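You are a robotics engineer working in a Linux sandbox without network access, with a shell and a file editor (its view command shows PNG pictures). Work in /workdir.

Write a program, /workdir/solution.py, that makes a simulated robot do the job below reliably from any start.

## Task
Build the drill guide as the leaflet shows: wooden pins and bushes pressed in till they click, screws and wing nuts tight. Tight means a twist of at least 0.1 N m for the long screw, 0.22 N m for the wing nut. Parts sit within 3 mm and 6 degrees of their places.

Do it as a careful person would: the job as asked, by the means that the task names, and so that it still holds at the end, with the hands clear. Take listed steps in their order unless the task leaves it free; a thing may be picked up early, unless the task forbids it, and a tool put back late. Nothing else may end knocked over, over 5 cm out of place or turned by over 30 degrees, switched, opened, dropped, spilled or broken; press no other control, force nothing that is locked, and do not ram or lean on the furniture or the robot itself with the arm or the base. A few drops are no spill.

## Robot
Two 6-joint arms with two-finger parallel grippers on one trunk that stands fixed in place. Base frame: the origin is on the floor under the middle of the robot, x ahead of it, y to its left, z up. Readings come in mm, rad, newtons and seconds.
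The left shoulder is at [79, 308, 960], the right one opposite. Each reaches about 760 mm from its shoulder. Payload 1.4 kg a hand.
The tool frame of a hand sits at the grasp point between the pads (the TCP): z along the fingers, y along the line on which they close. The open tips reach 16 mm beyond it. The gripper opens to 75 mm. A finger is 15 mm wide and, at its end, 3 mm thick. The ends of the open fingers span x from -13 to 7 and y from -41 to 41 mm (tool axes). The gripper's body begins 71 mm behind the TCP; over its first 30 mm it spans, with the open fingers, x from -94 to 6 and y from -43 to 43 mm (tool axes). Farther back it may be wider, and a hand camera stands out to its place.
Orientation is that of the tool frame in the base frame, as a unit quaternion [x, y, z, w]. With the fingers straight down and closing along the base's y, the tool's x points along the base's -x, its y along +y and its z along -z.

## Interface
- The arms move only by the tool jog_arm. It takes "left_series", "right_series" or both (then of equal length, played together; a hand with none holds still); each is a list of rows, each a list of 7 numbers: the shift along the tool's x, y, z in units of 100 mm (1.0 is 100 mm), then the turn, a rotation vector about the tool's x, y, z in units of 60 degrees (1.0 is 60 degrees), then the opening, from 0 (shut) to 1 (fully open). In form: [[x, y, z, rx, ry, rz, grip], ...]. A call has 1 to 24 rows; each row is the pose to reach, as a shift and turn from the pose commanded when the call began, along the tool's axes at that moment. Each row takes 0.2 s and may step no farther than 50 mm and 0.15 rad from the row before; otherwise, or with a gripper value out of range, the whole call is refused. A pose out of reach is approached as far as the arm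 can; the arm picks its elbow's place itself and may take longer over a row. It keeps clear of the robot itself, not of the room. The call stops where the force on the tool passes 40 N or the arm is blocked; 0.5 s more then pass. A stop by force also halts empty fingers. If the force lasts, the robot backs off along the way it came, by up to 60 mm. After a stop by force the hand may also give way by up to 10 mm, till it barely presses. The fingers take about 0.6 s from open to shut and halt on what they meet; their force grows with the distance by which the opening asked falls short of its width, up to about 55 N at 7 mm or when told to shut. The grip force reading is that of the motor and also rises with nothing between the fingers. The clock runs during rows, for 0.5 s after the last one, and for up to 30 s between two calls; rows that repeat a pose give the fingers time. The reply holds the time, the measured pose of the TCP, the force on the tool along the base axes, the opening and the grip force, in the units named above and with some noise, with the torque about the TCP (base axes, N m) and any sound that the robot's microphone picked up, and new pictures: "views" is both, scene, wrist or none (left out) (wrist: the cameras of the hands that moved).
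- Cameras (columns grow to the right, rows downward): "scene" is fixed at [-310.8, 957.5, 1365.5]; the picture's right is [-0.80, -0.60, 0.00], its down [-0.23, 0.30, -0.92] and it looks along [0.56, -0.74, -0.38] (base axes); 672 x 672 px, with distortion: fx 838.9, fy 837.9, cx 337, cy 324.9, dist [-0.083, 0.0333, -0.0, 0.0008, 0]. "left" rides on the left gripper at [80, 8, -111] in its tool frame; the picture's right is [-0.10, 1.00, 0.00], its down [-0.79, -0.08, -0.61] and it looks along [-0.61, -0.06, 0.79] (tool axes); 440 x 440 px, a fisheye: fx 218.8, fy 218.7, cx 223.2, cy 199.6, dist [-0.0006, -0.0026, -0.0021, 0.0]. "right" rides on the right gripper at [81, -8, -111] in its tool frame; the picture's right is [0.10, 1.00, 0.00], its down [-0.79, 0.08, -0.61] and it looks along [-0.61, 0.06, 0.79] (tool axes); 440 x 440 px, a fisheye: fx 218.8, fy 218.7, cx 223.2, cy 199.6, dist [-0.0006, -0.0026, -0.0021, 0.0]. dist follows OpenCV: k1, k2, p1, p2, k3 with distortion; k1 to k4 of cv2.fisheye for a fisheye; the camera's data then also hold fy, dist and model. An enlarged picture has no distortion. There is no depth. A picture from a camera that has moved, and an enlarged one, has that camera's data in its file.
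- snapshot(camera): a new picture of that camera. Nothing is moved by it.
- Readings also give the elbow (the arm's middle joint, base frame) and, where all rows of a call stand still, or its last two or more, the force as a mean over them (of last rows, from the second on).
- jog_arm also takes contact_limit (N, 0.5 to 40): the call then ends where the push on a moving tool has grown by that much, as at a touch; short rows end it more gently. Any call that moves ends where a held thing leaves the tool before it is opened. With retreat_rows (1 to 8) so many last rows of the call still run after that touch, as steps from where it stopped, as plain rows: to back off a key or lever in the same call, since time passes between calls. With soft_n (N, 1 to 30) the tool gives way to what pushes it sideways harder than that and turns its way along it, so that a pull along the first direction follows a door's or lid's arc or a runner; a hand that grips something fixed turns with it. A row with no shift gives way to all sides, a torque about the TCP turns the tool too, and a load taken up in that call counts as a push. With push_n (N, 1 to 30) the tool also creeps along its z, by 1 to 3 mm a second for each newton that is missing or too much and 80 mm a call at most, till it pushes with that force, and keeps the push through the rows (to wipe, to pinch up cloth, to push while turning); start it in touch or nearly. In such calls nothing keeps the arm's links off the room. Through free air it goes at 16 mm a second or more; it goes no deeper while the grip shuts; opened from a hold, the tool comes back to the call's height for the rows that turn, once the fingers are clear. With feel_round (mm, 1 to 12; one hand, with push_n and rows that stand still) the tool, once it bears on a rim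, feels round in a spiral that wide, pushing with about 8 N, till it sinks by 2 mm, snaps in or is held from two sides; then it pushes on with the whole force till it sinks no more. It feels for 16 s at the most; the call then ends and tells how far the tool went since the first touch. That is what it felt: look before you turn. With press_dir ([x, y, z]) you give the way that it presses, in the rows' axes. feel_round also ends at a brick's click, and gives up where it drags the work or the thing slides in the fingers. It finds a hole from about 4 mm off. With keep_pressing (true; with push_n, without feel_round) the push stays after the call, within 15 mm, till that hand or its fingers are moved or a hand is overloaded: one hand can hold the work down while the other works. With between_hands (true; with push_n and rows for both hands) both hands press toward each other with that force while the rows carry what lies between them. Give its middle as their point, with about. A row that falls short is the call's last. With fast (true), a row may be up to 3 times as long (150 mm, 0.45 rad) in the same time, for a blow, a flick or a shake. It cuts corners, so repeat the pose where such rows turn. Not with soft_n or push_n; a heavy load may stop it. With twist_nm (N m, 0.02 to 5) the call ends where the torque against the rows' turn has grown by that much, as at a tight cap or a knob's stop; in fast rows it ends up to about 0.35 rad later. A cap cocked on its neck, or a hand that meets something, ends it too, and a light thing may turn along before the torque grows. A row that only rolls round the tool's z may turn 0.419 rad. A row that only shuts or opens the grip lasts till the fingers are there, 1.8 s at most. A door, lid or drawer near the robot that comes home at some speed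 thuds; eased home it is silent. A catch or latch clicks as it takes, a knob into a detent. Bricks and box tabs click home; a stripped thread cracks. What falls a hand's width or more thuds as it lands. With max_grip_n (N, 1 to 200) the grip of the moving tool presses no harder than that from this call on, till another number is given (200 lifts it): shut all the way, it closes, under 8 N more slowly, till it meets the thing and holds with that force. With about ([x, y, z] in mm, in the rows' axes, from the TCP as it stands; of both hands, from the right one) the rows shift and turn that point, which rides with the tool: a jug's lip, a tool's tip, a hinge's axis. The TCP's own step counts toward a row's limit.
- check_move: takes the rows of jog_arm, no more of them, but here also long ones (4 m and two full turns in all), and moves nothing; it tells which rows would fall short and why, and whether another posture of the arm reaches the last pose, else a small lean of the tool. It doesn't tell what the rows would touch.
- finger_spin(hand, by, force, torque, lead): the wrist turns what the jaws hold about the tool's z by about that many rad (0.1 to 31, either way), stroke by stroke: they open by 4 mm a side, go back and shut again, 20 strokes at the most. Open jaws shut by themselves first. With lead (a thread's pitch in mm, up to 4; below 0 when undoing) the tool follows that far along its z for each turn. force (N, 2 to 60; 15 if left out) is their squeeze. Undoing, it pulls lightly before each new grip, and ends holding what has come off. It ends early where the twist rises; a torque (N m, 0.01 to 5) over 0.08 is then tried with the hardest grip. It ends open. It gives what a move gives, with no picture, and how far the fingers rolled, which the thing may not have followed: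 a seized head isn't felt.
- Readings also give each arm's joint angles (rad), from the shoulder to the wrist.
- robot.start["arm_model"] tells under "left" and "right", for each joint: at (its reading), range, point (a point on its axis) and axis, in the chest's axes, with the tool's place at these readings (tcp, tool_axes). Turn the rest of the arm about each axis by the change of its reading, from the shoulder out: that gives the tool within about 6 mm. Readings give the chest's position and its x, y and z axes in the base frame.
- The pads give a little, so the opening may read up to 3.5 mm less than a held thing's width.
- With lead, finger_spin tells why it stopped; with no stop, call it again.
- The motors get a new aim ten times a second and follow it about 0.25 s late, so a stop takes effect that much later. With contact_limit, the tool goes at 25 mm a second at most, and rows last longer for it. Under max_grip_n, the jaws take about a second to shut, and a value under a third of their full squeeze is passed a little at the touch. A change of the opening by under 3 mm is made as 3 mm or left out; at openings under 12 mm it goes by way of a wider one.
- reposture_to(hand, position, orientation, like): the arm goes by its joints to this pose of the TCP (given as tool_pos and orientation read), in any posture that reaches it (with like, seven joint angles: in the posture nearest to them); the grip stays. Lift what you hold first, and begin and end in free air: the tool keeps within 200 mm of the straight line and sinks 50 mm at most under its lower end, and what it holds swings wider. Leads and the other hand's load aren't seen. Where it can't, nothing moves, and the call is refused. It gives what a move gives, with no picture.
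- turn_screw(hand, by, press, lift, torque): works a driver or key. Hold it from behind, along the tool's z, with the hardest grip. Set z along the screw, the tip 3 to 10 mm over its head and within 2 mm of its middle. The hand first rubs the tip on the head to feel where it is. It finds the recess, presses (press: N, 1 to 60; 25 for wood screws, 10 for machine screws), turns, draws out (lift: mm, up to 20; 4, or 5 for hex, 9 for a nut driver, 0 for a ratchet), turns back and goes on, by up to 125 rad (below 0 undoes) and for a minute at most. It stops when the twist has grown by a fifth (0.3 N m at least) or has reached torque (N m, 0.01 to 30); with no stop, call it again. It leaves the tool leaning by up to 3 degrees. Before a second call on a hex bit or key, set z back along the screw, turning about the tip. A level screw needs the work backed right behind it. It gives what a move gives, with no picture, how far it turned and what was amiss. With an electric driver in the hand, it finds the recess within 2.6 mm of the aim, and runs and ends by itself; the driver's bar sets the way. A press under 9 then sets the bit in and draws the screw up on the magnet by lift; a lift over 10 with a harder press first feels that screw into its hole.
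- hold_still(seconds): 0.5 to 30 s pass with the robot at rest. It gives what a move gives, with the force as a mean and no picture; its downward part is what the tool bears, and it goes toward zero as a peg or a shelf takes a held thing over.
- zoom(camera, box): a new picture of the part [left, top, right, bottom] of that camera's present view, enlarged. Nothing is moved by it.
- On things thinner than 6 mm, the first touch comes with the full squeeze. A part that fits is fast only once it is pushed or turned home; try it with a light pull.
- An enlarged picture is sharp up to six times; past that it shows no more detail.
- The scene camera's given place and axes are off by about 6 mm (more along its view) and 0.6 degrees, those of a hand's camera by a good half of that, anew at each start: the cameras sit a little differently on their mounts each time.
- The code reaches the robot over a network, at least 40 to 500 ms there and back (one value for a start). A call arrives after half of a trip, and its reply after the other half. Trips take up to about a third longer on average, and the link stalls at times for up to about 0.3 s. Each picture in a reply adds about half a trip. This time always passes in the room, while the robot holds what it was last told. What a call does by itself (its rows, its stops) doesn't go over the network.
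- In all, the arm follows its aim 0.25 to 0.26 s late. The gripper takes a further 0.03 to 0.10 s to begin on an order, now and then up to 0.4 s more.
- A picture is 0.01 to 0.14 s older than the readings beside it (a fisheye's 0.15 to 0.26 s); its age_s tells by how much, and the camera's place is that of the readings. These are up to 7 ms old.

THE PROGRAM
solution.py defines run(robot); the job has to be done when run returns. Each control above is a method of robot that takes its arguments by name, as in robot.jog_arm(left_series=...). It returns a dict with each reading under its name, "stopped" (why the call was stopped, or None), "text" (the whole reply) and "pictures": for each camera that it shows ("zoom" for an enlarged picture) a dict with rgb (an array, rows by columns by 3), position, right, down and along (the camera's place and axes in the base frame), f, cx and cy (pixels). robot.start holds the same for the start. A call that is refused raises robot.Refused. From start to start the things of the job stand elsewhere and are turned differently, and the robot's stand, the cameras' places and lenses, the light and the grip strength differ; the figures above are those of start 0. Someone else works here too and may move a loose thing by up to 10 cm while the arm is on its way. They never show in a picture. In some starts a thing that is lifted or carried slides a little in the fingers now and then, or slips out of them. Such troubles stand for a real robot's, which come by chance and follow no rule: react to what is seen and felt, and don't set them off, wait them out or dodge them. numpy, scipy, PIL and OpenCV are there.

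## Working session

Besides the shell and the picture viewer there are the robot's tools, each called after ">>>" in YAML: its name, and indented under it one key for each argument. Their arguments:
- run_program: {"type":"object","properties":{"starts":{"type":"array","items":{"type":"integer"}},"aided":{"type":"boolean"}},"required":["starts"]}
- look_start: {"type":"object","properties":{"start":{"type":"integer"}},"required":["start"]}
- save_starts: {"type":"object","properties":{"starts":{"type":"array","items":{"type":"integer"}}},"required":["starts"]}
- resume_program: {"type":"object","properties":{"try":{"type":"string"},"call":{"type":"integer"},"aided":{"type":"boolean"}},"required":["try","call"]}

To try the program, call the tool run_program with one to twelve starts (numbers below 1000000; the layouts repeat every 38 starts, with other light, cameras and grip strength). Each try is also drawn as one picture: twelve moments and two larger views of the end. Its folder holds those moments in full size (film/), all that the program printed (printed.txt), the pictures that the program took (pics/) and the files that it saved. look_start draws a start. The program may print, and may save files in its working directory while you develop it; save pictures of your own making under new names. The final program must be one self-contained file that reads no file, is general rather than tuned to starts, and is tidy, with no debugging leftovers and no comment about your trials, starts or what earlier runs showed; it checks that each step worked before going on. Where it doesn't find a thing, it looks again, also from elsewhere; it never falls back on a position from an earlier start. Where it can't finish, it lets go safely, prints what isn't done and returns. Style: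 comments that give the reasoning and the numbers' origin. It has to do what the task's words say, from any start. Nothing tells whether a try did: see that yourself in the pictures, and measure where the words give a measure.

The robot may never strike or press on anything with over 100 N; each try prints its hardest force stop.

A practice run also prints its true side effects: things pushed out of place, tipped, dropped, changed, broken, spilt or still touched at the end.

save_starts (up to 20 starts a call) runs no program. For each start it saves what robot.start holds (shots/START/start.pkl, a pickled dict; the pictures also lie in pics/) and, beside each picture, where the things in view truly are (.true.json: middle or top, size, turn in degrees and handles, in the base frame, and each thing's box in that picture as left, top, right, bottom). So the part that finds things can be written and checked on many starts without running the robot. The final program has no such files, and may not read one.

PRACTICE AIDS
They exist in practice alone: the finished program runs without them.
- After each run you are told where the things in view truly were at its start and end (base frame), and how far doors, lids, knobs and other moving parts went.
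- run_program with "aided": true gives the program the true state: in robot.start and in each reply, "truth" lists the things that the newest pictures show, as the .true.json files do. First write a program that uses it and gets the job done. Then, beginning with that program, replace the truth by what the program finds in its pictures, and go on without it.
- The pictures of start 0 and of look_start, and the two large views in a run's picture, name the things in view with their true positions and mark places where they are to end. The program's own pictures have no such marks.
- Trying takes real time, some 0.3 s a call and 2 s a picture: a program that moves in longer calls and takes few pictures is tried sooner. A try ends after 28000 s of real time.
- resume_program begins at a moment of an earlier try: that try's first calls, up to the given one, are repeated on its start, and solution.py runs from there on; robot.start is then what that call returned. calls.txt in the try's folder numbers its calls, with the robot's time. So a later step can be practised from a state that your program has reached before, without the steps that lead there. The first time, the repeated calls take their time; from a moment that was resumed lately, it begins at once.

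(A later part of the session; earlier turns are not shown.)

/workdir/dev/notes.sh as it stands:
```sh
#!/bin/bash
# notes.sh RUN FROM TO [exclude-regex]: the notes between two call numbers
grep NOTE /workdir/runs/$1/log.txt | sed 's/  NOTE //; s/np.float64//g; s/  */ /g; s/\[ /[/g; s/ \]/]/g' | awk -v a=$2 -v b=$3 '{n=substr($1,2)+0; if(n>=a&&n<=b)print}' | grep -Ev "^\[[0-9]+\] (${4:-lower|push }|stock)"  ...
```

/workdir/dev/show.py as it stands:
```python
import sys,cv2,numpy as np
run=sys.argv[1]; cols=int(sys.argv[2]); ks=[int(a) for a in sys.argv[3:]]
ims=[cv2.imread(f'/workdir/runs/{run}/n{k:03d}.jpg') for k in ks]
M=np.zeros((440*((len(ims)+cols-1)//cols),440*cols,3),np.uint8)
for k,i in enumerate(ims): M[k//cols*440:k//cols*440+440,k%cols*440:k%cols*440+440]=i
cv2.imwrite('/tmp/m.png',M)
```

```bash
cd /workdir && dev/notes.sh 074_start7 1600 1993 'lower|slide' | cut -c1-170 | head -90
```

```text
[1600] stroke -0.33 0.75 0.00 13.90 179.56 [1.1 -0.3 -0.4] 2.30 0.08 0.08 13.90
[1604] work wing nut 0.78 [0.2 -0. 0.] 1.39 #263
[1604] high wing nut 0.42 [0.3 0.2 -0.7] #264
[1614] stroke -0.70 0.42 0.00 13.90 112.79 [3.8 -1.6 0.6] 1.00 0.62 0.51 14.30
[1618] work wing nut 0.73 [4.7 -1.4 0.] 0.51 #265
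[1618] high wing nut 0.75 [-0.1 0.2 -0.4] #266
[1618] DONE 17 wing nut t=2867 cpu=139
[1618] plan wing nut [518.8 -395. 749.9] 90 [(24.4, 'r', 54, True), (9.1, 'r', 15, False)]
[1620] look wing nut 0.76 [-0.5 2.3 0.3] 91.25 #267
[1620] plan wing nut [518.2 -392.7 750.2] 91 [(26.6, 'r', 54, True), (9.2, 'r', 27, False)]
[1622] look wing nut 0.79 [0.1 0.3 0.3] 91.87 #268
[1635] grip 9.00 11.50 [0. 0.7 -0.] [-0.8 -0.7 0.2]
[1638] in hand wing nut 0.66 [0.5 -1.3 -0.5] [-1.2 -0.2 -2.5] #269
[1647] plan wing nut [539.8 -475. 752.5] 0 [(0.1, 'r', 21, True)]
[1651] look wing nut 0.73 [-1.6 1. 0.] 0.00 #270
[1651] plan wing nut [538.2 -474.1 752.5] 0 [(0.1, 'r', 15, True)]
[1653] look wing nut 0.79 [0.5 -1. 0.] 0.00 #271
[1661] grip 37.80 38.40 [0.6 -0.8 1.] [0.1 0.5 0.4]
[1666] in hand wing nut 0.79 [0.6 0.7 -1.4] [0.5 1.4 -0.1] #272
[1666] work wing nut 0.76 [1.2 2.6 0.] 1.22 #273
[1674] felt 1.06 2.30
[1676] in hand wing nut 0.79 [-0. 0. 0.] [0. 0.4 -0.1] #274
[1676] work wing nut 0.62 [0.2 -0.6 0.] 1.43 #275
[1682] hop [-0.5 -0.8 -1.2] -0.09 [0. 0. 0.] [0.5 -0.1 -0.]
[1685] caught 24 [0.7 4.3 -1.6] [0.6 -0.3 1.5] -2.00 #276
[1690] work wing nut 0.79 [-0.8 -2.8 0.] 0.75 #277
[1690] high wing nut 0.81 [0.3 0.3 5.4] #278
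[1694] work wing nut 0.81 [0.9 1.2 0.] 1.15 #279
[1694] high wing nut 0.79 [0. 0.6 6.3] #280
[1699] stroke 6.29 0.79 0.00 2.20 179.30 [-2.1 6.3 1.6] 1.70 0.12 0.07 2.20
[1703] work wing nut 0.51 [-1.5 -5.6 0.] 1.05 #281
[1703] high wing nut 0.34 [0. 0.1 7.4] #282
[1708] stroke 7.42 0.34 19.26 2.20 179.03 [1.7 10.9 -0.1] 0.60 0.15 0.07 2.50
[1712] work wing nut 0.44 [3.4 0.8 0.] -0.63 #283
[1712] high wing nut 0.23 [-0. 0. 6.2] #284
[1712] TROUBLE the wing nut does not show on its stud
[1714] work wing nut 0.82 [3.9 4.4 0.] 0.98 #285
[1714] high wing nut 0.79 [-0.1 0.4 4.] #286
[1716] work wing nut 0.77 [-0.7 -0.1 0.] 1.59 #287
[1716] high wing nut 0.70 [0.2 0.6 6.3] #288
[1721] stroke 6.33 0.70 121.44 2.20 179.42 [-0.4 1.9 1.3] 0.40 0.09 0.11 2.20
[1725] work wing nut 0.50 [0. -5.5 0.] 1.56 #289
[1725] high wing nut 0.24 [-0.1 0. 7.3] #290
[1725] TROUBLE the wing nut does not show on its stud
[1729] work wing nut 0.71 [2.4 5.2 0.] 1.44 #291
[1729] high wing nut 0.83 [-0.6 0.7 4.1] #292
[1731] work wing nut 0.78 [-2.1 -2.6 0.] 1.57 #293
[1731] high wing nut 0.34 [0. 0.1 5.6] #294
[1736] stroke 5.61 0.34 17.82 2.20 179.36 [-0.6 7.2 1.] 1.60 0.10 0.10 2.20
[1740] work wing nut 0.75 [0.1 0. 0.] 1.48 #295
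[1740] high wing nut 0.63 [0.3 0.6 5.8] #296
[1745] stroke 5.76 0.63 113.12 2.20 179.35 [-0.3 2.6 1.6] 0.20 0.10 0.07 1.90
[1749] work wing nut 0.75 [0.2 0. 0.] 1.50 #297
[1749] high wing nut 0.59 [0.2 0.6 6.2] #298
[1753] stroke 6.24 0.59 109.94 0.00 179.92 [-2.2 -1. 1.] 1.70 0.01 0.03 0.00
[1757] work wing nut 0.74 [0.3 0. 0.] 1.73 #299
[1757] high wing nut 0.22 [-0.4 -0. 7.2] #300
[1757] TROUBLE the wing nut does not show on its stud
[1761] work wing nut 0.80 [0.3 2.9 0.] 1.13 #301
[1761] high wing nut 0.81 [-0.1 0.3 3.4] #302
[1763] work wing nut 0.77 [-0.2 -2.3 0.] 1.71 #303
[1763] high wing nut 0.23 [-0.3 -0. 7.1] #304
[1763] TROUBLE the wing nut does not show on its stud
[1765] work wing nut 0.80 [0.5 2.5 0.] 1.18 #305
[1765] high wing nut 0.79 [-0.1 0.3 3.4] #306
[1767] work wing nut 0.79 [-0.6 -3.7 0.] 1.72 #307
[1767] high wing nut 0.23 [-0. -0. 5.7] #308
[1767] TROUBLE the wing nut does not show on its stud
[1767] FAILED 18 wing nut
[1767] plan index pin [493.7 199.7 762.5] 0 [(2.0, 'r', 33, True)]
[1770] look index pin 0.50 [1.4 1.3 0.] 0.00 #309
[1781] grip 18.90 20 [1. 0.9 0.8] [-0.8 -0.5 0.7]
[1786] in hand index pin 0.54 [-0.4 0. -0.1] [-0. 1.7 -0.1] #310
[1786] work index pin 0.75 [1.4 2.5 0.] 1.67 #311
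[1795] felt 0.49 4.00
[1797] in hand index pin 0.50 [0.1 0.1 0.] [0. -0. -0.1] #312
[1797] work index pin 0.70 [-1.6 3.3 0.] 1.93 #313
[1805] hop [2.7 1.2 -0.4] -0.41 [0. 0. 0.] [0.5 0.1 -0.]
[1807] in hand index pin 0.54 [-0.1 0. 0.] [0. 0.1 -0.] #314
[1807] work index pin 0.71 [0.6 1.8 0.] 1.94 #315
[1814] hop [0.5 -0.7 -0.2] -0.84 [0. 0. 0.] [2.1 0.8 -0.]
[1816] in hand index pin 0.48 [-0.1 -0.1 0.] [0. 0.1 -0.1] #316
[1816] work index pin 0.72 [-0.4 1.3 0.] 1.88 #317
[1821] hop [-0.8 0.7 -0.1] -0.65 [-0.4 0.4 0.] [2.4 0.4 -0.]
[1823] in hand index pin 0.46 [-0. 0.1 0.] [-0. -0. -0.1] #318
[1823] work index pin 0.78 [-0.2 0.7 0.] 1.94 #319
[1827] hop [-1.5 -1.3 -0.2] -0.47 [-0.8 -0.8 -0.] [2.2 0.6 -0.]
[1829] in hand index pin 0.48 [0. -0. 0.] [-0. 0. -0.1] #320
[1829] work index pin 0.56 [0.2 2.8 -0.] 1.85 #321
[1836] hop [0.7 1.2 0.1] -0.63 [0.4 0.8 0.] [1.7 0.3 0.]
```

```bash
cd /workdir && python dev/show.py 074_start7 4 276 278 279 280 281 282 283 284 286 288 290 300
```

```text
(no output)
```

View /tmp/m.png

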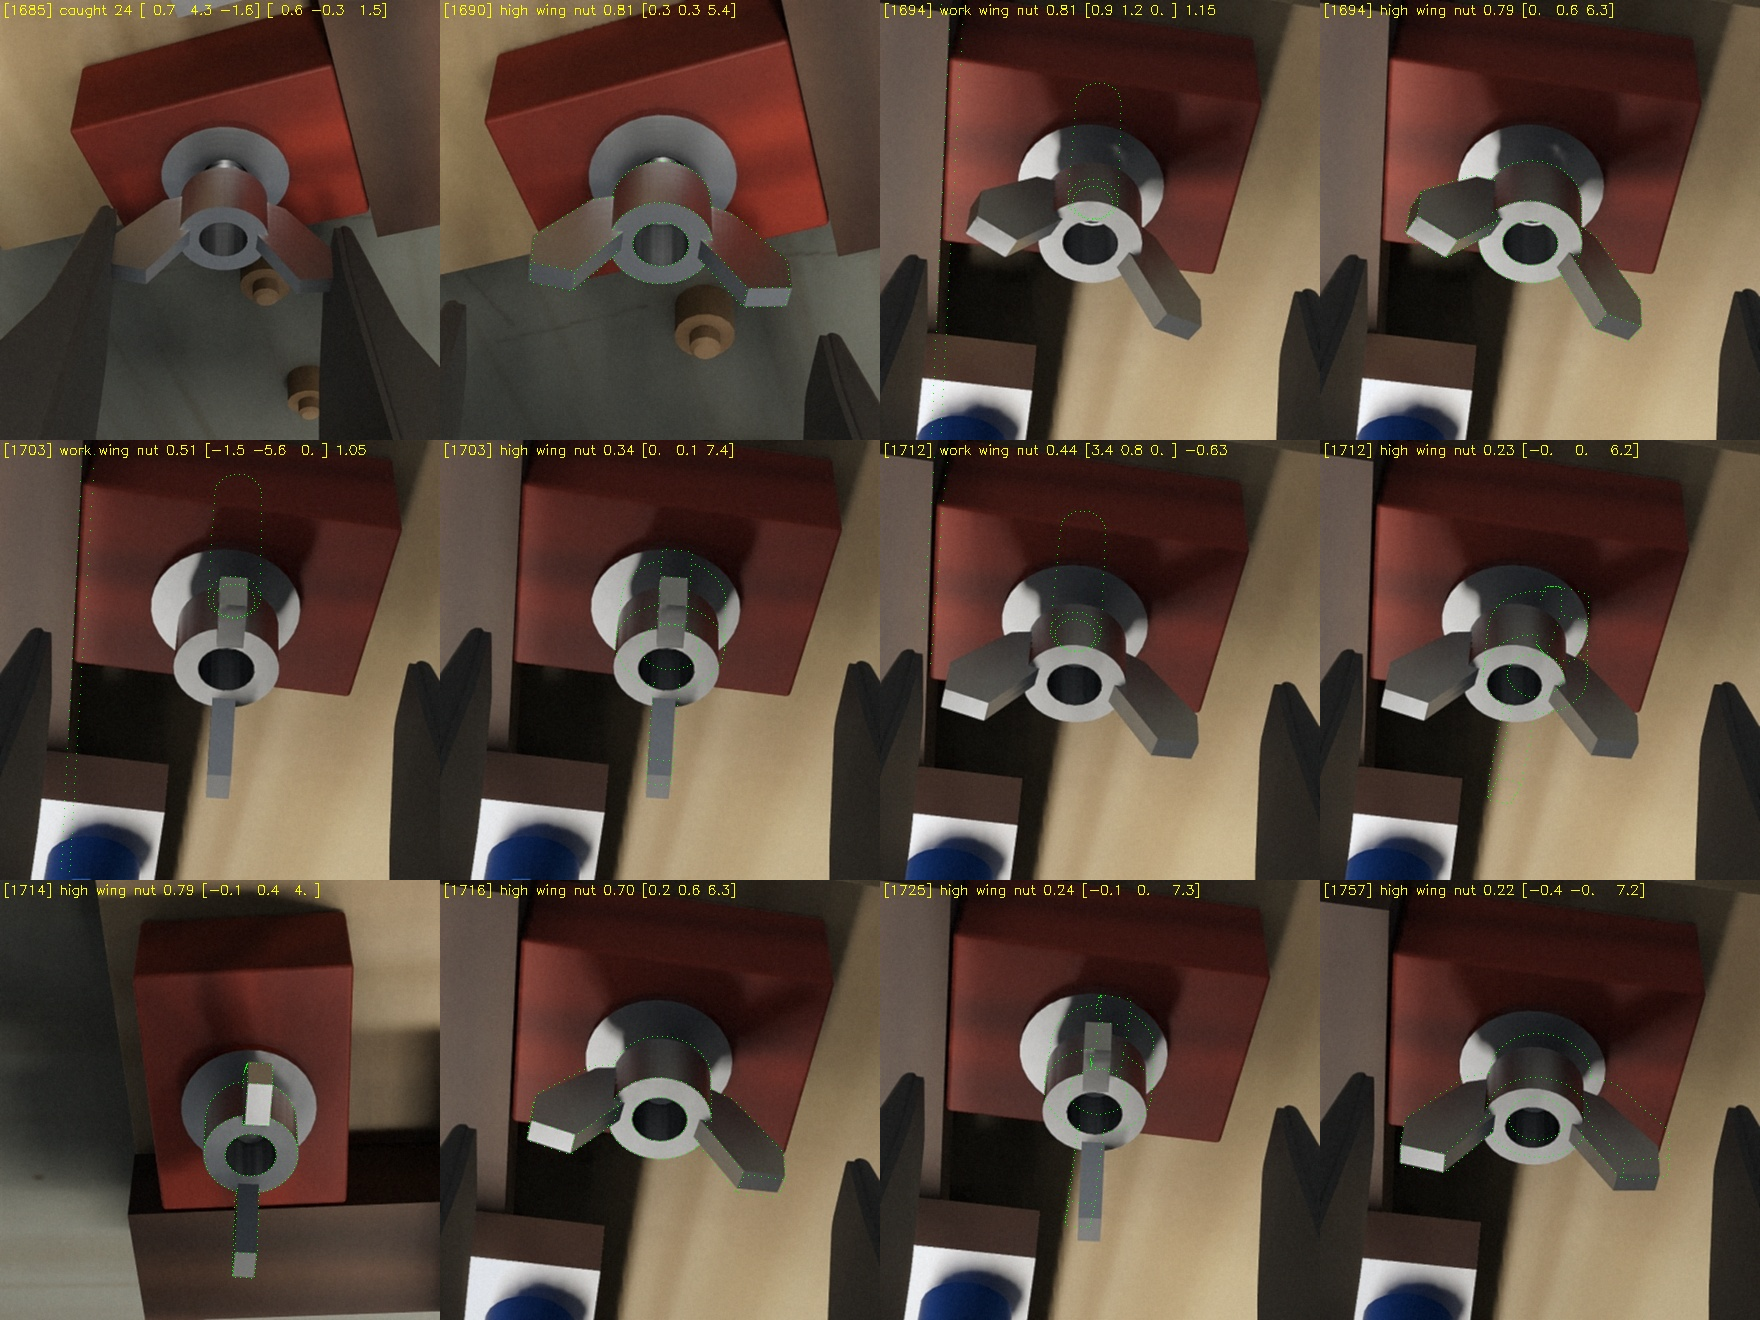

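```bash
cd /workdir && cat src/45_fit* && sed -n '/^class Solid/,$p' src/10_geometry*; grep -n "def screened" -A22 src/10_geometry*
```

```text
# ======================================================================================
# Fitting shapes to the edges in pictures
# ======================================================================================

def edge_field(view):
    """Per pixel, the 2 x 2 tensor of the squared colour gradient, in units of the grain.

    Dividing by the local brightness makes an edge as strong in the hand's shadow as in the
    light. Hue counts more than brightness, as a shadow on the grey mat has no edge in it.
    """
    if view.field is None:
        red, green, blue = view.rgb.astype(np.float32).transpose(2, 0, 1)
        grey, size = (red + green + blue) / 3, 0.7 if view.lens.get("model") == "fisheye" else 1.2
        planes = [cv2.GaussianBlur(grey, (0, 0), size)]
        planes += [1.5 * cv2.GaussianBlur(channel - green, (0, 0), 1.3 * size) for channel in (red, blue)]
        gx, gy = (np.array([cv2.Sobel(plane, -1, *order) for plane in planes]) for order in ((1, 0), (0, 1)))
        field = np.array([(gx * gx).sum(0), (gx * gy).sum(0), (gy * gy).sum(0)])
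        field /= (cv2.GaussianBlur(grey, (0, 0), 8 * size) + 25) ** 2
        view.field = field / max(np.median((field[0] + field[2])[40:180, 60:380]), 1e-4)
    return view.field


def edge_strength(view, pixels, normals):
    """How much more the colour changes across a line than along it."""
    xx, xy, yy = (map_coordinates(plane, np.moveaxis(pixels, -1, 0)[::-1], order=1) for plane in edge_field(view))
    nx, ny = normals[..., 0], normals[..., 1]
    across = np.maximum(xx * nx * nx + 2 * xy * nx * ny + yy * ny * ny, 0)
    return np.maximum(np.sqrt(across) - 0.7 * np.sqrt(np.maximum(xx + yy - across, 0)), 0)


def credit(strength):
    """0 for grain, towards 1 for a clear edge, so that one bright edge cannot outvote the rest."""
    return strength ** 2 / (strength ** 2 + 2.5 ** 2)


def visible_edges(solid, T, view, cover=(), most=260):
    """Edge points in the solid's frame, and their normals in the picture.

    cover: (solid, pose) pairs that may stand in front. None: not even the hand does.
    """
    points, along = solid.edges(place(inverse(T), view.eye))
    keep = view.shows(place(T, points), None if cover is None else 0.6)
    for other, there in cover or ():
        back = inverse(there)
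        keep &= ~screened(place(back @ T, points), place(back, view.eye), other.pieces, 0.05)
    keep = np.nonzero(keep)[0]
    keep = keep[::len(keep) // most + 1]
    tangent = unit(view.pixels(place(T, points[keep] + 0.1 * along[keep])) - view.pixels(place(T, points[keep])))
    return points[keep], tangent[:, ::-1] * (1, -1)


def freedom(shifts=(), turns=()):
    """Ways in which a pose is uncertain: shifts (mm) and turns (rad), each as long as its spread."""
    return np.array([np.r_[v, 0, 0, 0] for v in shifts] + [np.r_[0, 0, 0, v] for v in turns])


def nearest_edges(view, pixels, normals, span):
    """For each pixel, the way along its normal to the best edge within about `span`, and its worth."""
    steps = np.linspace(-1.5, 1.5, 25) * span
    profile = edge_strength(view, pixels[:, None] + steps[:, None] * normals[:, None], normals[:, None])
    before, here, after = profile[:, :-2], profile[:, 1:-1], profile[:, 2:]
    worth = credit(here) * (here >= np.maximum(before, after)) * np.exp(-0.5 * (steps[1:-1] / span) ** 2)
    pick = np.arange(len(pixels)), worth.argmax(1)
    nudge = 0.5 * (after - before)[pick] / np.maximum((2 * here - before - after)[pick], 1e-6)
    return steps[1:-1][pick[1]] + np.clip(nudge, -1, 1) * (steps[1] - steps[0]), worth[pick]


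def fit(solid, T, views, free, reach=2.0, cover=(), pivot=None):
    """Moves a solid, within `free`, till its edges lie on those of the pictures.

    reach is how far off (mm) the edges may be at first. Returns the pose and the share of
    its visible edges that the pictures bear out.
    """
    centre = place(T, solid.middle) if pivot is None else pivot
    amounts, support = np.zeros(len(free)), 0.0

    def moved(u):
        twist = u @ free
        return shifted(swung(T, centre, twist[3:]), twist[:3])

    for width in np.geomspace(reach, min(reach, 0.35), 7):
        now = moved(amounts)
        nudged = [moved(amounts + 0.01 * step) for step in np.eye(len(free))]
        slopes, offsets, weights, worths = [], [], [], []
        for view in views:
            points, normals = visible_edges(solid, now, view, cover)
            if len(points) >= 8:
                pixels, span = view.pixels(place(now, points)), max(width * view.scale(centre), 1.2)
                offset, worth = nearest_edges(view, pixels, normals, span)
                slope = [((view.pixels(place(other, points)) - pixels) * normals).sum(1) / 0.01 for other in nudged]
                slopes.append(np.array(slope).T / span)
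                offsets.append(offset / span)
                # Neighbouring samples share their errors: a picture counts as 60 of them.
                weights.append(9 * worth * min(1, 60 / len(points)))
                worths.append(worth)
        if not slopes:
            return T, 0.0
        slope, offset, weight = np.vstack(slopes), np.concatenate(offsets), np.concatenate(weights)
        change = np.zeros(len(free))
        for _ in range(4):
            trust = weight / (1 + 6 * (offset - slope @ change) ** 2)
            change = np.linalg.solve(slope.T * trust @ slope + np.eye(len(free)), slope.T * trust @ offset - amounts)
        amounts, support = amounts + change, np.concatenate(worths).mean()
    return moved(amounts), support


def edge_maps(view, blur):
    """Edge credit for eight directions of the normal, widened by `blur` pixels."""
    xx, xy, yy = edge_field(view)
    maps = []
    for angle in np.arange(8) * np.pi / 8:
        nx, ny = np.float32(np.cos(angle)), np.float32(np.sin(angle))
        across = np.maximum(xx * nx * nx + 2 * xy * nx * ny + yy * ny * ny, 0)
        strength = np.maximum(np.sqrt(across) - np.sqrt(np.maximum(xx + yy - across, 0)), 0)
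        maps.append(cv2.GaussianBlur(credit(strength), (0, 0), blur))
    return np.array(maps)


def search(solid, guesses, views, shifts, cover=(), keep=3, most=90):
    """Scores each guessed pose at each shift by the edges under it. Returns the best, one per guess."""
    step = np.sort(np.linalg.norm(shifts - shifts[0], axis=1))[1]
    scores = np.zeros((len(guesses), len(shifts)))
    for view in views:
        maps = edge_maps(view, max(0.6, 0.45 * step * view.scale(place(guesses[0], solid.middle))))
        for T, score in zip(guesses, scores):
            points, normals = visible_edges(solid, T, view, cover, most)
            if len(points) >= 8:
                there = place(T, points)
                pixels = view.pixels(there)
                slopes = np.array([view.pixels(there + axis) - pixels for axis in np.eye(3)])
                pixels = np.rint(pixels + np.tensordot(shifts, slopes, 1)).astype(int)
                pixels = np.clip(pixels, 0, np.array(maps.shape[:0:-1]) - 1)
                bins = np.rint(np.arctan2(normals[:, 1], normals[:, 0]) * 8 / np.pi).astype(int) % 8
                score += maps[bins, pixels[..., 1], pixels[..., 0]].sum(1) / max(len(points), 30)
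    return [shifted(guesses[i], shifts[scores[i].argmax()]) for i in np.argsort(-scores.max(1), kind="stable")[:keep]]


def grid(reach, step, first=X, second=Y):
    steps = np.arange(-np.ceil(reach / step), np.ceil(reach / step) + 1) * step
    return np.array([a * first + b * second for a in steps for b in steps if np.hypot(a, b) <= reach + step])


def view_grid(view, point, reach, step, rise):
    """Shifts that move a point evenly over the picture, each the likeliest one that does so.

    rise: how uncertain the point's height is, for 1 mm that its place is.
    """
    ray = unit(point - view.eye)
    across = unit(np.cross(ray, view.pose[:3, 1]) * (1, 1, 0))
    upward = unit(np.cross(across, ray))
    likeliest = upward * (1, 1, rise ** 2)
    return grid(reach, step, across, likeliest / (likeliest @ upward))


class Solid:
    """A shape. Holes are drawn on it as rings (x, y, z, diameter, +1 on top or -1 below)."""

    def __init__(self, pieces, rings=(), spacing=1.2):
        self.parts, self.corners = pieces, np.vstack(pieces)
        self.skin = np.vstack([skin(piece, 4 * spacing) for piece in pieces])
        self.pieces = [faces_of(piece) for piece in pieces]
        self.low, self.high = self.corners.min(0), self.corners.max(0)
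        self.middle = (self.low + self.high) / 2
        self.radius = np.linalg.norm(self.corners - self.middle, axis=1).max()
        edges = []
        for piece in pieces:
            hull = ConvexHull(piece)
            for i, k in itertools.product(range(len(hull.simplices)), range(3)):
                j = hull.neighbors[i, k]
                first, second = hull.equations[[i, j], :3]
                if i < j and first @ second < 0.9999:
                    a, b = piece[np.delete(hull.simplices[i], k)]
                    edges.append((a, b, first, second, first @ second < 0.8))
        for x, y, z, diameter, side in rings:
            rim = circle(diameter / 2, z, x, y, 20)
            edges += [(a, b, Z * side, Z * side, True) for a, b in zip(rim, np.roll(rim, 1, 0))]
        rows = []
        for a, b, first, second, sharp in edges:
            count = int(np.ceil(np.linalg.norm(b - a) / spacing))
            rows += [np.r_[a + (b - a) * (i + 0.5) / count, unit(b - a), first, second, sharp]
                     for i in range(count)]
        self.samples = np.array(rows)

    @staticmethod
    def joined(members):
        """Several (solid, pose) pairs as one shape to look for."""
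        whole = copy.copy(SOLIDS["washer"])
        whole.pieces = [faces @ inverse(T) for solid, T in members for faces in solid.pieces]
        whole.samples = np.vstack([np.c_[place(T, solid.samples[:, :3]),
                                         (solid.samples[:, 3:12].reshape(-1, 3, 3) @ T[:3, :3].T).reshape(-1, 9),
                                         solid.samples[:, 12]] for solid, T in members])
        return whole

    def edges(self, eye):
        """Points and directions on the outline and on the sharp edges that face the eye."""
        point, along, first, second = np.split(self.samples[:, :12], 4, axis=1)
        facing = [((eye - point) * normal).sum(1) > 0 for normal in (first, second)]
        seen = (facing[0] ^ facing[1]) | (facing[0] & (self.samples[:, 12] > 0))
        point, along = point[seen], along[seen]
        seen = ~screened(point, eye, self.pieces) if len(self.pieces) > 1 else slice(None)
        return point[seen], along[seen]


134:def screened(points, eye, pieces, slack=0.15):
135-    """Which points a convex piece (given by its faces) hides from the eye.
136-
137-    The way from such a point to the eye has come in by all back faces before it leaves by a front one.
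138-    """
139-    hidden, points = np.zeros(len(points), bool), np.vstack([points.T, np.ones(len(points))])
140-    for faces in pieces:
141-        end = faces[:, :3] @ eye + faces[:, 3] + slack
142-        front = faces[end > 0] @ points + slack
143-        behind = np.nonzero((front < 0).all(0))[0]
144-        if len(behind):
145-            front, back = front[:, behind], np.maximum(faces[end <= 0] @ points[:, behind] + slack, 1e-9)
146-            enter = (back / (back - end[end <= 0, None])).max(0, initial=0)
147-            hidden[behind[enter < (front / (front - end[end > 0, None])).min(0, initial=1)]] = True
148-    return hidden
149-
150-
151-class Solid:
152-    """A shape. Holes are drawn on it as rings (x, y, z, diameter, +1 on top or -1 below)."""
153-
154-    def __init__(self, pieces, rings=(), spacing=1.2):
155-        self.parts, self.corners = pieces, np.vstack(pieces)
156-        self.skin = np.vstack([skin(piece, 4 * spacing) for piece in pieces])
```

```bash
cd /workdir && for s in 1 3 6 7 8 9 10 11 13 15 19; do echo "== $s"; grep NOTE runs/074_start$s/log.txt | awk '/DONE 16|FAILED 16/{f=1} f' | grep -E "stroke|caught|DONE|FAILED|TROUBLE" | cut -c8-110 | awk '{ if ($2=="stroke") printf "h%s/s%s/a%d/w%s ", $3,$4,$5,$6; else print "\n" $0}' | grep -v '^$' | head -24; done
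```

```text
== 1
[1503] DONE 16 washer t=2638 cpu=284
[1520] TROUBLE the right arm was stopped on its way: a pose was out of reach
[1551] TROUBLE the right arm was stopped on its way: a pose was out of reach
[1582] TROUBLE the right arm was stopped on its way: a pose was out of reach
[1611] TROUBLE the right arm was stopped on its way: a pose was out of reach
[1639] TROUBLE the right arm was stopped on its way: a pose was out of reach
[1639] FAILED 17 wing nut
[1669] TROUBLE the right arm was stopped on its way: a pose was out of reach
[1704] TROUBLE the right arm was stopped on its way: a pose was out of reach
[1738] TROUBLE the right arm was stopped on its way: a pose was out of reach
[1771] TROUBLE the right arm was stopped on its way: a pose was out of reach
[1801] TROUBLE the right arm was stopped on its way: a pose was out of reach
[1801] FAILED 18 wing nut
[1856] DONE 19 index pin t=3269 cpu=314
== 3
== 6
[1767] DONE 16 washer t=3294 cpu=169
[1788] TROUBLE the right arm was stopped on its way: a pose was out of reach
[1821] TROUBLE the right arm was stopped on its way: a pose was out of reach
[1852] TROUBLE the right arm was stopped on its way: a pose was out of reach
[1883] TROUBLE the right arm was stopped on its way: a pose was out of reach
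[1917] TROUBLE the right arm was stopped on its way: a pose was out of reach
[1917] FAILED 17 wing nut
[1989] caught 24 [-0.5  0.2 -0.9] [-0.5 -2.1  4.8] -0.70 #255
[2002] caught 24 [-0.2 -0.5 -1.1] [-1.8 -0.8  1. ] -6.90 #258
[2009] TROUBLE the wing nut does not show on its stud
[2013] TROUBLE the wing nut does not show on its stud
[2017] TROUBLE the wing nut does not show on its stud
[2021] TROUBLE the wing nut does not show on its stud
[2025] TROUBLE the wing nut does not show on its stud
[2025] FAILED 18 wing nut
[2091] DONE 19 index pin t=3936 cpu=210
== 7
[1455] DONE 16 washer t=2553 cpu=130
[1511] caught 24 [-2.6  3.5 -3.1] [-0.1  0.1  1. ] 2.40 #242
h4.75/s0.74/a113/w13.90 h4.46/s0.78/a0/w13.90 h3.48/s0.79/a0/w13.90 h2.89/s0.79/a0/w13.90 h2.35/s0.79/a0/w13.90 h1.72/s0.78/a0/w13.90 h0.94/s0.78/a0/w13.90 h0.31/s0.76/a0/w13.90 h-0.33/s0.75/a0/w13.90 h-0.70/s0.42/a0/w13.90 
[1618] DONE 17 wing nut t=2867 cpu=139
[1685] caught 24 [ 0.7  4.3 -1.6] [ 0.6 -0.3  1.5] -2.00 #276
h6.29/s0.79/a0/w2.20 h7.42/s0.34/a19/w2.20 
[1712] TROUBLE the wing nut does not show on its stud
h6.33/s0.70/a121/w2.20 
[1725] TROUBLE the wing nut does not show on its stud
h5.61/s0.34/a17/w2.20 h5.76/s0.63/a113/w2.20 h6.24/s0.59/a109/w0.00 
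[1757] TROUBLE the wing nut does not show on its stud
[1763] TROUBLE the wing nut does not show on its stud
[1767] TROUBLE the wing nut does not show on its stud
[1767] FAILED 18 wing nut
[1908] TROUBLE the index pin does not go in
[1922] TROUBLE the index pin is not where it was seen
[1992] DONE 19 index pin t=3465 cpu=158
== 8
== 9
[1515] DONE 16 washer t=2516 cpu=126
[1575] caught 24 [-1.1  2.7 -2.4] [-0.8 -0.1  1. ] -3.00 #244
h4.77/s0.80/a130/w13.80 h4.45/s0.76/a0/w13.70 h3.81/s0.77/a0/w13.80 h3.37/s0.77/a0/w13.80 h2.76/s0.77/a0/w13.90 h2.10/s0.77/a0/w13.80 h1.51/s0.77/a0/w13.80 h0.68/s0.78/a0/w13.80 h0.51/s0.79/a0/w13.80 h-0.56/s0.78/a0/w13.80 
[1694] DONE 17 wing nut t=2846 cpu=135
[1747] caught 24 [-0.2  3.2 -1.8] [-1.8  0.5  0.9] -3.20 #276
[1754] TROUBLE the wing nut does not show on its stud
h7.10/s0.79/a123/w13.70 h4.46/s0.87/a15/w13.80 h-2.56/s0.49/a0/w14.00 
[1787] TROUBLE the wing nut does not show on its stud
[1795] TROUBLE the wing nut does not show on its stud
[1799] TROUBLE the wing nut does not show on its stud
[1803] TROUBLE the wing nut does not show on its stud
[1803] FAILED 18 wing nut
[1831] TROUBLE the index pin is not where it was seen
[1933] DONE 19 index pin t=3286 cpu=157
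== 10
[1628] DONE 16 washer t=2834 cpu=306
[1682] caught 24 [-2.1  5.1 -1.7] [ 0.1 -1.   1. ] -3.50 #295
h5.23/s0.73/a129/w13.70 h4.94/s0.74/a0/w13.80 h3.63/s0.73/a0/w13.80 h3.08/s0.73/a0/w13.80 h2.51/s0.71/a0/w13.80 h1.90/s0.72/a0/w13.80 h1.22/s0.71/a0/w13.80 h0.82/s0.73/a0/w13.80 h0.09/s0.71/a0/w13.80 h-0.65/s0.71/a0/w13.80 
[1796] DONE 17 wing nut t=3133 cpu=311
[1848] caught 24 [-0.6  2.2 -0.5] [-2.1 -0.9  4.2] -2.20 #327
[1861] caught 24 [-0.4  4.3 -1.8] [-1.7 -0.6  0.6] -3.70 #330
h5.20/s0.82/a114/w13.70 h4.28/s0.83/a0/w13.80 h3.45/s0.82/a0/w13.80 h2.93/s0.82/a0/w13.80 
[1907] TROUBLE the wing nut does not show on its stud
h2.24/s0.80/a0/w13.80 h1.55/s0.82/a0/w13.80 h0.78/s0.83/a0/w13.80 h0.31/s0.83/a0/w13.80 h-0.43/s0.81/a0/w13.70 h-0.97/s0.78/a0/w13.80 
[1974] DONE 18 wing nut t=3448 cpu=318
[2073] DONE 19 index pin t=3583 cpu=323
== 11
[1629] DONE 16 washer t=2442 cpu=164
[1687] caught 24 [ 2.3  3.4 -2.4] [-0.2 -0.4  1.3] -5.60 #323
h5.70/s0.88/a128/w13.90 h5.04/s0.87/a0/w13.70 h4.36/s0.86/a0/w13.90 h3.63/s0.87/a0/w13.70 h3.08/s0.88/a0/w13.90 h2.41/s0.88/a0/w13.70 h1.81/s0.88/a0/w13.90 h1.16/s0.88/a0/w13.70 h0.55/s0.85/a0/w13.70 h-0.15/s0.84/a0/w13.70 
[1789] DONE 17 wing nut t=2724 cpu=168
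[1842] TROUBLE the wing nut does not sit in the fingers as it was taken
[1898] caught 24 [-0.6  3.6 -1.9] [-1.1  0.1  0.4] -3.20 #360
[1907] TROUBLE the wing nut does not show on its stud
h8.21/s0.70/a122/w13.70 
[1919] TROUBLE the wing nut does not show on its stud
h8.04/s0.76/a14/w13.70 
[1935] TROUBLE the wing nut does not show on its stud
h7.63/s0.74/a0/w2.40 
[1949] TROUBLE the wing nut does not show on its stud
[1949] FAILED 18 wing nut
[1991] DONE 19 index pin t=3045 cpu=177
== 13
== 15
[2048] DONE 16 washer t=3874 cpu=196
[2065] TROUBLE the right arm was stopped on its way: a pose was out of reach
[2098] TROUBLE the right arm was stopped on its way: a pose was out of reach
[2167] caught 22 [ 0.2  4.5 -2.9] [-0.4 -1.1  1.7] -3.30 #317
h5.65/s0.71/a100/w13.80 h4.90/s0.76/a0/w13.80 h4.32/s0.77/a0/w13.90 h3.66/s0.76/a0/w13.80 h2.98/s0.77/a0/w13.80 h2.40/s0.76/a0/w13.80 h1.67/s0.76/a0/w13.90 h1.00/s0.72/a0/w13.80 h0.43/s0.72/a0/w13.80 h0.02/s0.70/a0/w13.80 
[2280] DONE 17 wing nut t=4320 cpu=210
== 19
[1762] FAILED 16 washer
[1848] TROUBLE the right arm was stopped on its way: a pose was out of reach
[1875] TROUBLE the right arm was stopped on its way: a pose was out of reach
[1906] TROUBLE the right arm was stopped on its way: a pose was out of reach
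[1937] TROUBLE the right arm was stopped on its way: a pose was out of reach
[1969] TROUBLE the right arm was stopped on its way: a pose was out of reach
[1969] FAILED 17 wing nut
[2003] TROUBLE the left arm was stopped on its way: a pose was out of reach
[2077] caught 24 [-1.6  1.9 -2.6] [-0.4 -0.3  0.7] -4.60 #337
[2084] TROUBLE the wing nut does not show on its stud
h5.11/s0.87/a107/w13.70 
[2097] TROUBLE the wing nut does not show on its stud
[2102] TROUBLE the wing nut does not show on its stud
[2106] TROUBLE the wing nut does not show on its stud
[2106] FAILED 18 wing nut
[2145] DONE 19 index pin t=4271 cpu=403
```

```bash
cd /workdir && python dev/stats.py 074 2>&1 | tail -40; dev/notes.sh 074_start7 1767 1993 'lower|slide|in hand' | cut -c1-150 | sed -n 1,70p
```

```text
pin hops/part [1, 1, 1, 2, 2, 1, 1, 2, 1, 6, 1, 1, 2, 1, 1, 3, 1, 1, 2, 2, 1, 1, 1] 
   time [188, 109, 377, 129, 310, 92, 213, 476, 81, 438, 70, 163, 123, 527, 107, 160, 116, 411, 123, 460, 133, 476, 130] 
   felt 1:0.1 1:0.3 10:0.6 10:1.3 11:-0.5 11:-0.2 12:13.5 12:0.2 12:0.5 12:0.5 12:-0.9 12:0.2 12:-0.8 12:0.0 12:-0.2 12:0.2 12:-0.3 13:-0.1 13:0.4 15:0.8 15:1.4 19:-1.0 19:-0.2 3:-0.4
   miss at failed [-0.1 -0. ] [1.5 1.3] at good [-0.2 -0.2] [0.5 0.6]
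fence hops/part [1, 1, 3, 1, 3, 1, 1, 1, 1, 4, 3] 
   time [45, 45, 79, 57, 95, 49, 50, 49, 53, 91, 73] 
   felt 
   miss at failed [-0.2  0.1] [0.7 0.9] at good [-0.3 -0.4] [0.7 0.5]
plate hops/part [1, 1, 1, 1, 2, 1, 1, 1, 1, 1, 1] 
   time [46, 46, 37, 41, 76, 55, 45, 49, 41, 38, 45] 
   felt 
   miss at failed [ 0.6 -0.8] [0. 0.] at good [-0.6 -0. ] [0.4 0.4]
screw hops/part [1, 1, 1, 2, 9, 1, 1, 3, 4, 1, 1, 8, 1, 2, 1, 1, 1, 1] 
   time [300, 339, 815, 388, 423, 388, 495, 490, 375, 355, 486, 444, 355, 313, 369, 599, 369, 347] 
   felt 1:4.6 1:3.4 10:2.7 10:2.5 11:3.4 11:0.4 13:2.0 13:3.8 15:4.1 15:3.8 19:3.3 19:4.0 3:4.1 6:4.6 6:6.3 6:0.3 7:3.4 7:3.2 8:2.5 8:4.5 9:3.1 9:3.2
   miss at failed [-0.1 -0.1] [1.  0.9] at good [-0.5  0. ] [0.7 0.9]
bush hops/part [1, 1, 1, 1, 1, 3, 6, 1, 2, 2, 1, 1, 3, 2, 1, 1, 1, 3, 8, 2, 2, 2, 2, 9, 10, 1, 2, 10, 1, 1, 6, 8, 1, 1, 1, 7, 2, 13, 2, 2, 3, 1, 2, 1, 8, 1, 1, 1, 1, 1, 1, 1, 1, 1, 2, 1, 1, 1, 1, 1, 1, 3, 6, 1, 1, 1, 1, 1, 1, 2, 4, 1, 1, 1] 
   time [121, 100, 132, 96, 338, 91, 176, 71, 80, 124, 68, 70, 125, 93, 86, 65, 73, 106, 163, 93, 97, 511, 75, 165, 231, 113, 309, 243, 72, 79, 217, 538, 70, 99, 84, 164, 112, 296, 112, 118, 1473, 88, 112, 102, 236, 210, 295, 171, 71, 71, 196, 80, 859, 70, 241, 72, 70, 89, 87, 133, 72, 105, 154, 74, 90, 117, 137, 70, 68, 90, 165, 77, 127, 85] 
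   felt 1:0.5 1:-0.1 1:2.2 1:0.1 1:0.3 1:3.3 1:2.8 10:-2.4 10:-0.4 10:-2.3 10:3.6 10:3.5 10:-2.1 10:-2.2 11:-0.4 11:-0.9 11:1.1 11:3.2 11:3.4 11:0.1 11:-0.1 11:-0.6 13:2.3 13:2.5
   miss at failed [-0.1  0. ] [1. 1.] at good [-0.  -0.1] [0.9 0.8]
stop block hops/part [1, 1, 2, 1, 1, 2, 2, 2, 1, 4, 2, 9, 2, 1, 1, 1, 4, 1, 1] 
   time [142, 104, 60, 47, 104, 108, 104, 813, 69, 136, 79, 209, 68, 117, 78, 83, 299, 51, 58] 
   felt 1:0.9 1:0.5 10:0.9 10:0.1 11:0.9 13:0.9 13:1.2 15:0.6 15:2.7 19:1.8 19:0.4 3:0.2 3:0.6 6:0.7 6:1.0 7:1.1 7:1.9 8:0.8 8:0.3 9:0.5 9:1.1
   miss at failed [0.5 0. ] [1.  0.7] at good [-0.6 -0.2] [0.7 0.5]
washer hops/part [4, 1, 1, 1, 8, 2, 2, 2, 8, 1, 1, 1, 1, 2] 
   time [88, 73, 78, 55, 561, 123, 70, 401, 140, 55, 105, 56, 53, 65] 
   felt 1:-0.1 1:-1.1 10:-0.7 10:-0.5 11:-0.7 11:-1.1 11:-0.8 11:-0.9 11:-1.3 11:-1.0 15:-0.6 15:-0.7 19:-1.5 6:-0.0 6:0.4 6:-0.2 7:-1.2 7:-0.6 9:-0.9 9:-0.4
   miss at failed [ 0.4 -0. ] [0.9 0.9] at good [-0.9 -0.1] [0.9 0.4]
index pin hops/part [2, 5, 3, 2, 3, 14, 4] 
   time [631, 135, 321, 1401, 642, 598, 440] 
   felt 1:1.6 10:1.3 11:0.3 19:-1.1 6:-1.5 7:0.5 7:0.4 7:1.1 9:1.4
   miss at failed [ 0.1 -0.1] [1.6 1.2] at good [ 0.5 -0.4] [0.8 0.9]
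wing nut hops/part [1, 2, 1, 1, 1, 1] 
   time [299, 315, 282, 446, 314, 330] 
   felt 10:0.7 10:0.8 11:0.6 11:0.5 11:-0.4 15:-0.1 19:1.0 6:1.0 7:0.5 7:1.1 9:0.8 9:1.0
   miss at failed [-0.2 -0.3] [0.6 0.3] at good  
[150, 163, 153, 172, 152, 159, 149, 192, 162, 173, 166, 167]
[1767] work wing nut 0.79 [-0.6 -3.7 0.] 1.72 #307
[1767] high wing nut 0.23 [-0. -0. 5.7] #308
[1767] TROUBLE the wing nut does not show on its stud
[1767] FAILED 18 wing nut
[1767] plan index pin [493.7 199.7 762.5] 0 [(2.0, 'r', 33, True)]
[1770] look index pin 0.50 [1.4 1.3 0.] 0.00 #309
[1781] grip 18.90 20 [1. 0.9 0.8] [-0.8 -0.5 0.7]
[1786] work index pin 0.75 [1.4 2.5 0.] 1.67 #311
[1795] felt 0.49 4.00
[1797] work index pin 0.70 [-1.6 3.3 0.] 1.93 #313
[1805] hop [2.7 1.2 -0.4] -0.41 [0. 0. 0.] [0.5 0.1 -0.]
[1807] work index pin 0.71 [0.6 1.8 0.] 1.94 #315
[1814] hop [0.5 -0.7 -0.2] -0.84 [0. 0. 0.] [2.1 0.8 -0.]
[1816] work index pin 0.72 [-0.4 1.3 0.] 1.88 #317
[1821] hop [-0.8 0.7 -0.1] -0.65 [-0.4 0.4 0.] [2.4 0.4 -0.]
[1823] work index pin 0.78 [-0.2 0.7 0.] 1.94 #319
[1827] hop [-1.5 -1.3 -0.2] -0.47 [-0.8 -0.8 -0.] [2.2 0.6 -0.]
[1829] work index pin 0.56 [0.2 2.8 -0.] 1.85 #321
[1836] hop [0.7 1.2 0.1] -0.63 [0.4 0.8 0.] [1.7 0.3 0.]
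[1838] work index pin 0.67 [-0.5 1.6 0.] 1.85 #323
[1844] hop [0.6 -0.5 -0.1] -0.67 [0.8 -1.2 0.] [1.9 0.6 0.]
[1848] work index pin 0.52 [0.8 -8.5 0.] 1.55 #325
[1848] seek 0.47 0.46 [0.6 -2.8 0.2] 1.76 #326
[1856] felt 0.40 2.80
[1858] work index pin 0.53 [-0.4 5.6 -0.] 1.80 #328
[1863] hop [-0.1 0.5 0.5] -1.28 [0. 0. 0.] [1.8 1. 0.]
[1865] work index pin 0.60 [0.2 1.2 0.] 1.11 #330
[1871] hop [0.6 -2.5 -0.6] -0.18 [0.8 -2. 0.] [1.8 1.3 0.]
[1873] work index pin 0.68 [-0.4 -1.9 0.] 1.81 #332
[1880] hop [0. -0.2 -0.] -0.80 [-2. 0.8 0.] [1.6 1. 0.]
[1882] work index pin 0.67 [0.6 1.2 -0.] 1.53 #334
[1889] hop [-1.6 2.3 -0.1] -0.50 [-2. 1.2 0.] [2.5 0.4 0.]
[1891] work index pin 0.67 [0.6 -0.3 0.] 0.79 #336
[1898] hop [-3.3 -1.4 -0.1] -0.60 [-2.4 0. 0.] [2.5 1.1 0.]
[1900] work index pin 0.69 [0. 0.1 0.] 0.83 #338
[1907] hop [3.8 -0.6 -0.3] -0.82 [2.4 -0.8 0.] [2. 0.2 0.]
[1908] TROUBLE the index pin does not go in
[1919] plan index pin [564.6 -378.5 762.5] 1 [(0.8, 'r', 15, True), (1.3, 'r', 15, False)]
[1922] look index pin 0.14 [-7.9 3.9 -1.6] 32.62 #340
[1922] TROUBLE the index pin is not where it was seen
[1932] look index pin 0.52 [0.4 2.7 -0.7] 75.39 #341
[1932] plan index pin [542.5 -378.5 750.8] 75 [(6.1, 'r', 54, True), (5.4, 'r', 54, False)]
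[1935] look index pin 0.73 [-7.2 0.5 0.] 75.27 #342
[1945] grip 18.90 20 [2.1 0.9 0.2] [-0.4 0.3 0.2]
[1958] plan index pin [540.5 -402.6 762.6] 1 [(0.0, 'r', 15, True)]
[1960] look index pin 0.53 [-0.6 2.2 -0.1] 0.00 #344
[1968] grip 18.90 20 [0.5 0.6 0.7] [-0.2 0.1 0.1]
[1972] work index pin 0.65 [1. -6.3 -0.] 1.79 #346
[1978] felt 1.15 3.10
[1980] work index pin 0.76 [-1. -2.4 0.] 1.62 #348
[1988] hop [0.5 1.2 -9.7] 9.68 [0. 0. 0.] [0.5 0.1 -0.]
[1989] pushed [0.5 1.2 -9.7] 9.68 #349
[1992] work index pin 0.99 [0.2 -0.9 0.] 1.68 #350
[1992] high index pin 0.47 [-0. 0.7 0.1] #351
[1992] DONE 19 index pin t=3465 cpu=158
[1993] END t=3470 cpu=158
```

```bash
cd /workdir && python dev/show.py 074_start7 4 311 313 314 315 321 325 328 336 340 346 348 351
```

```text
(no output)
```

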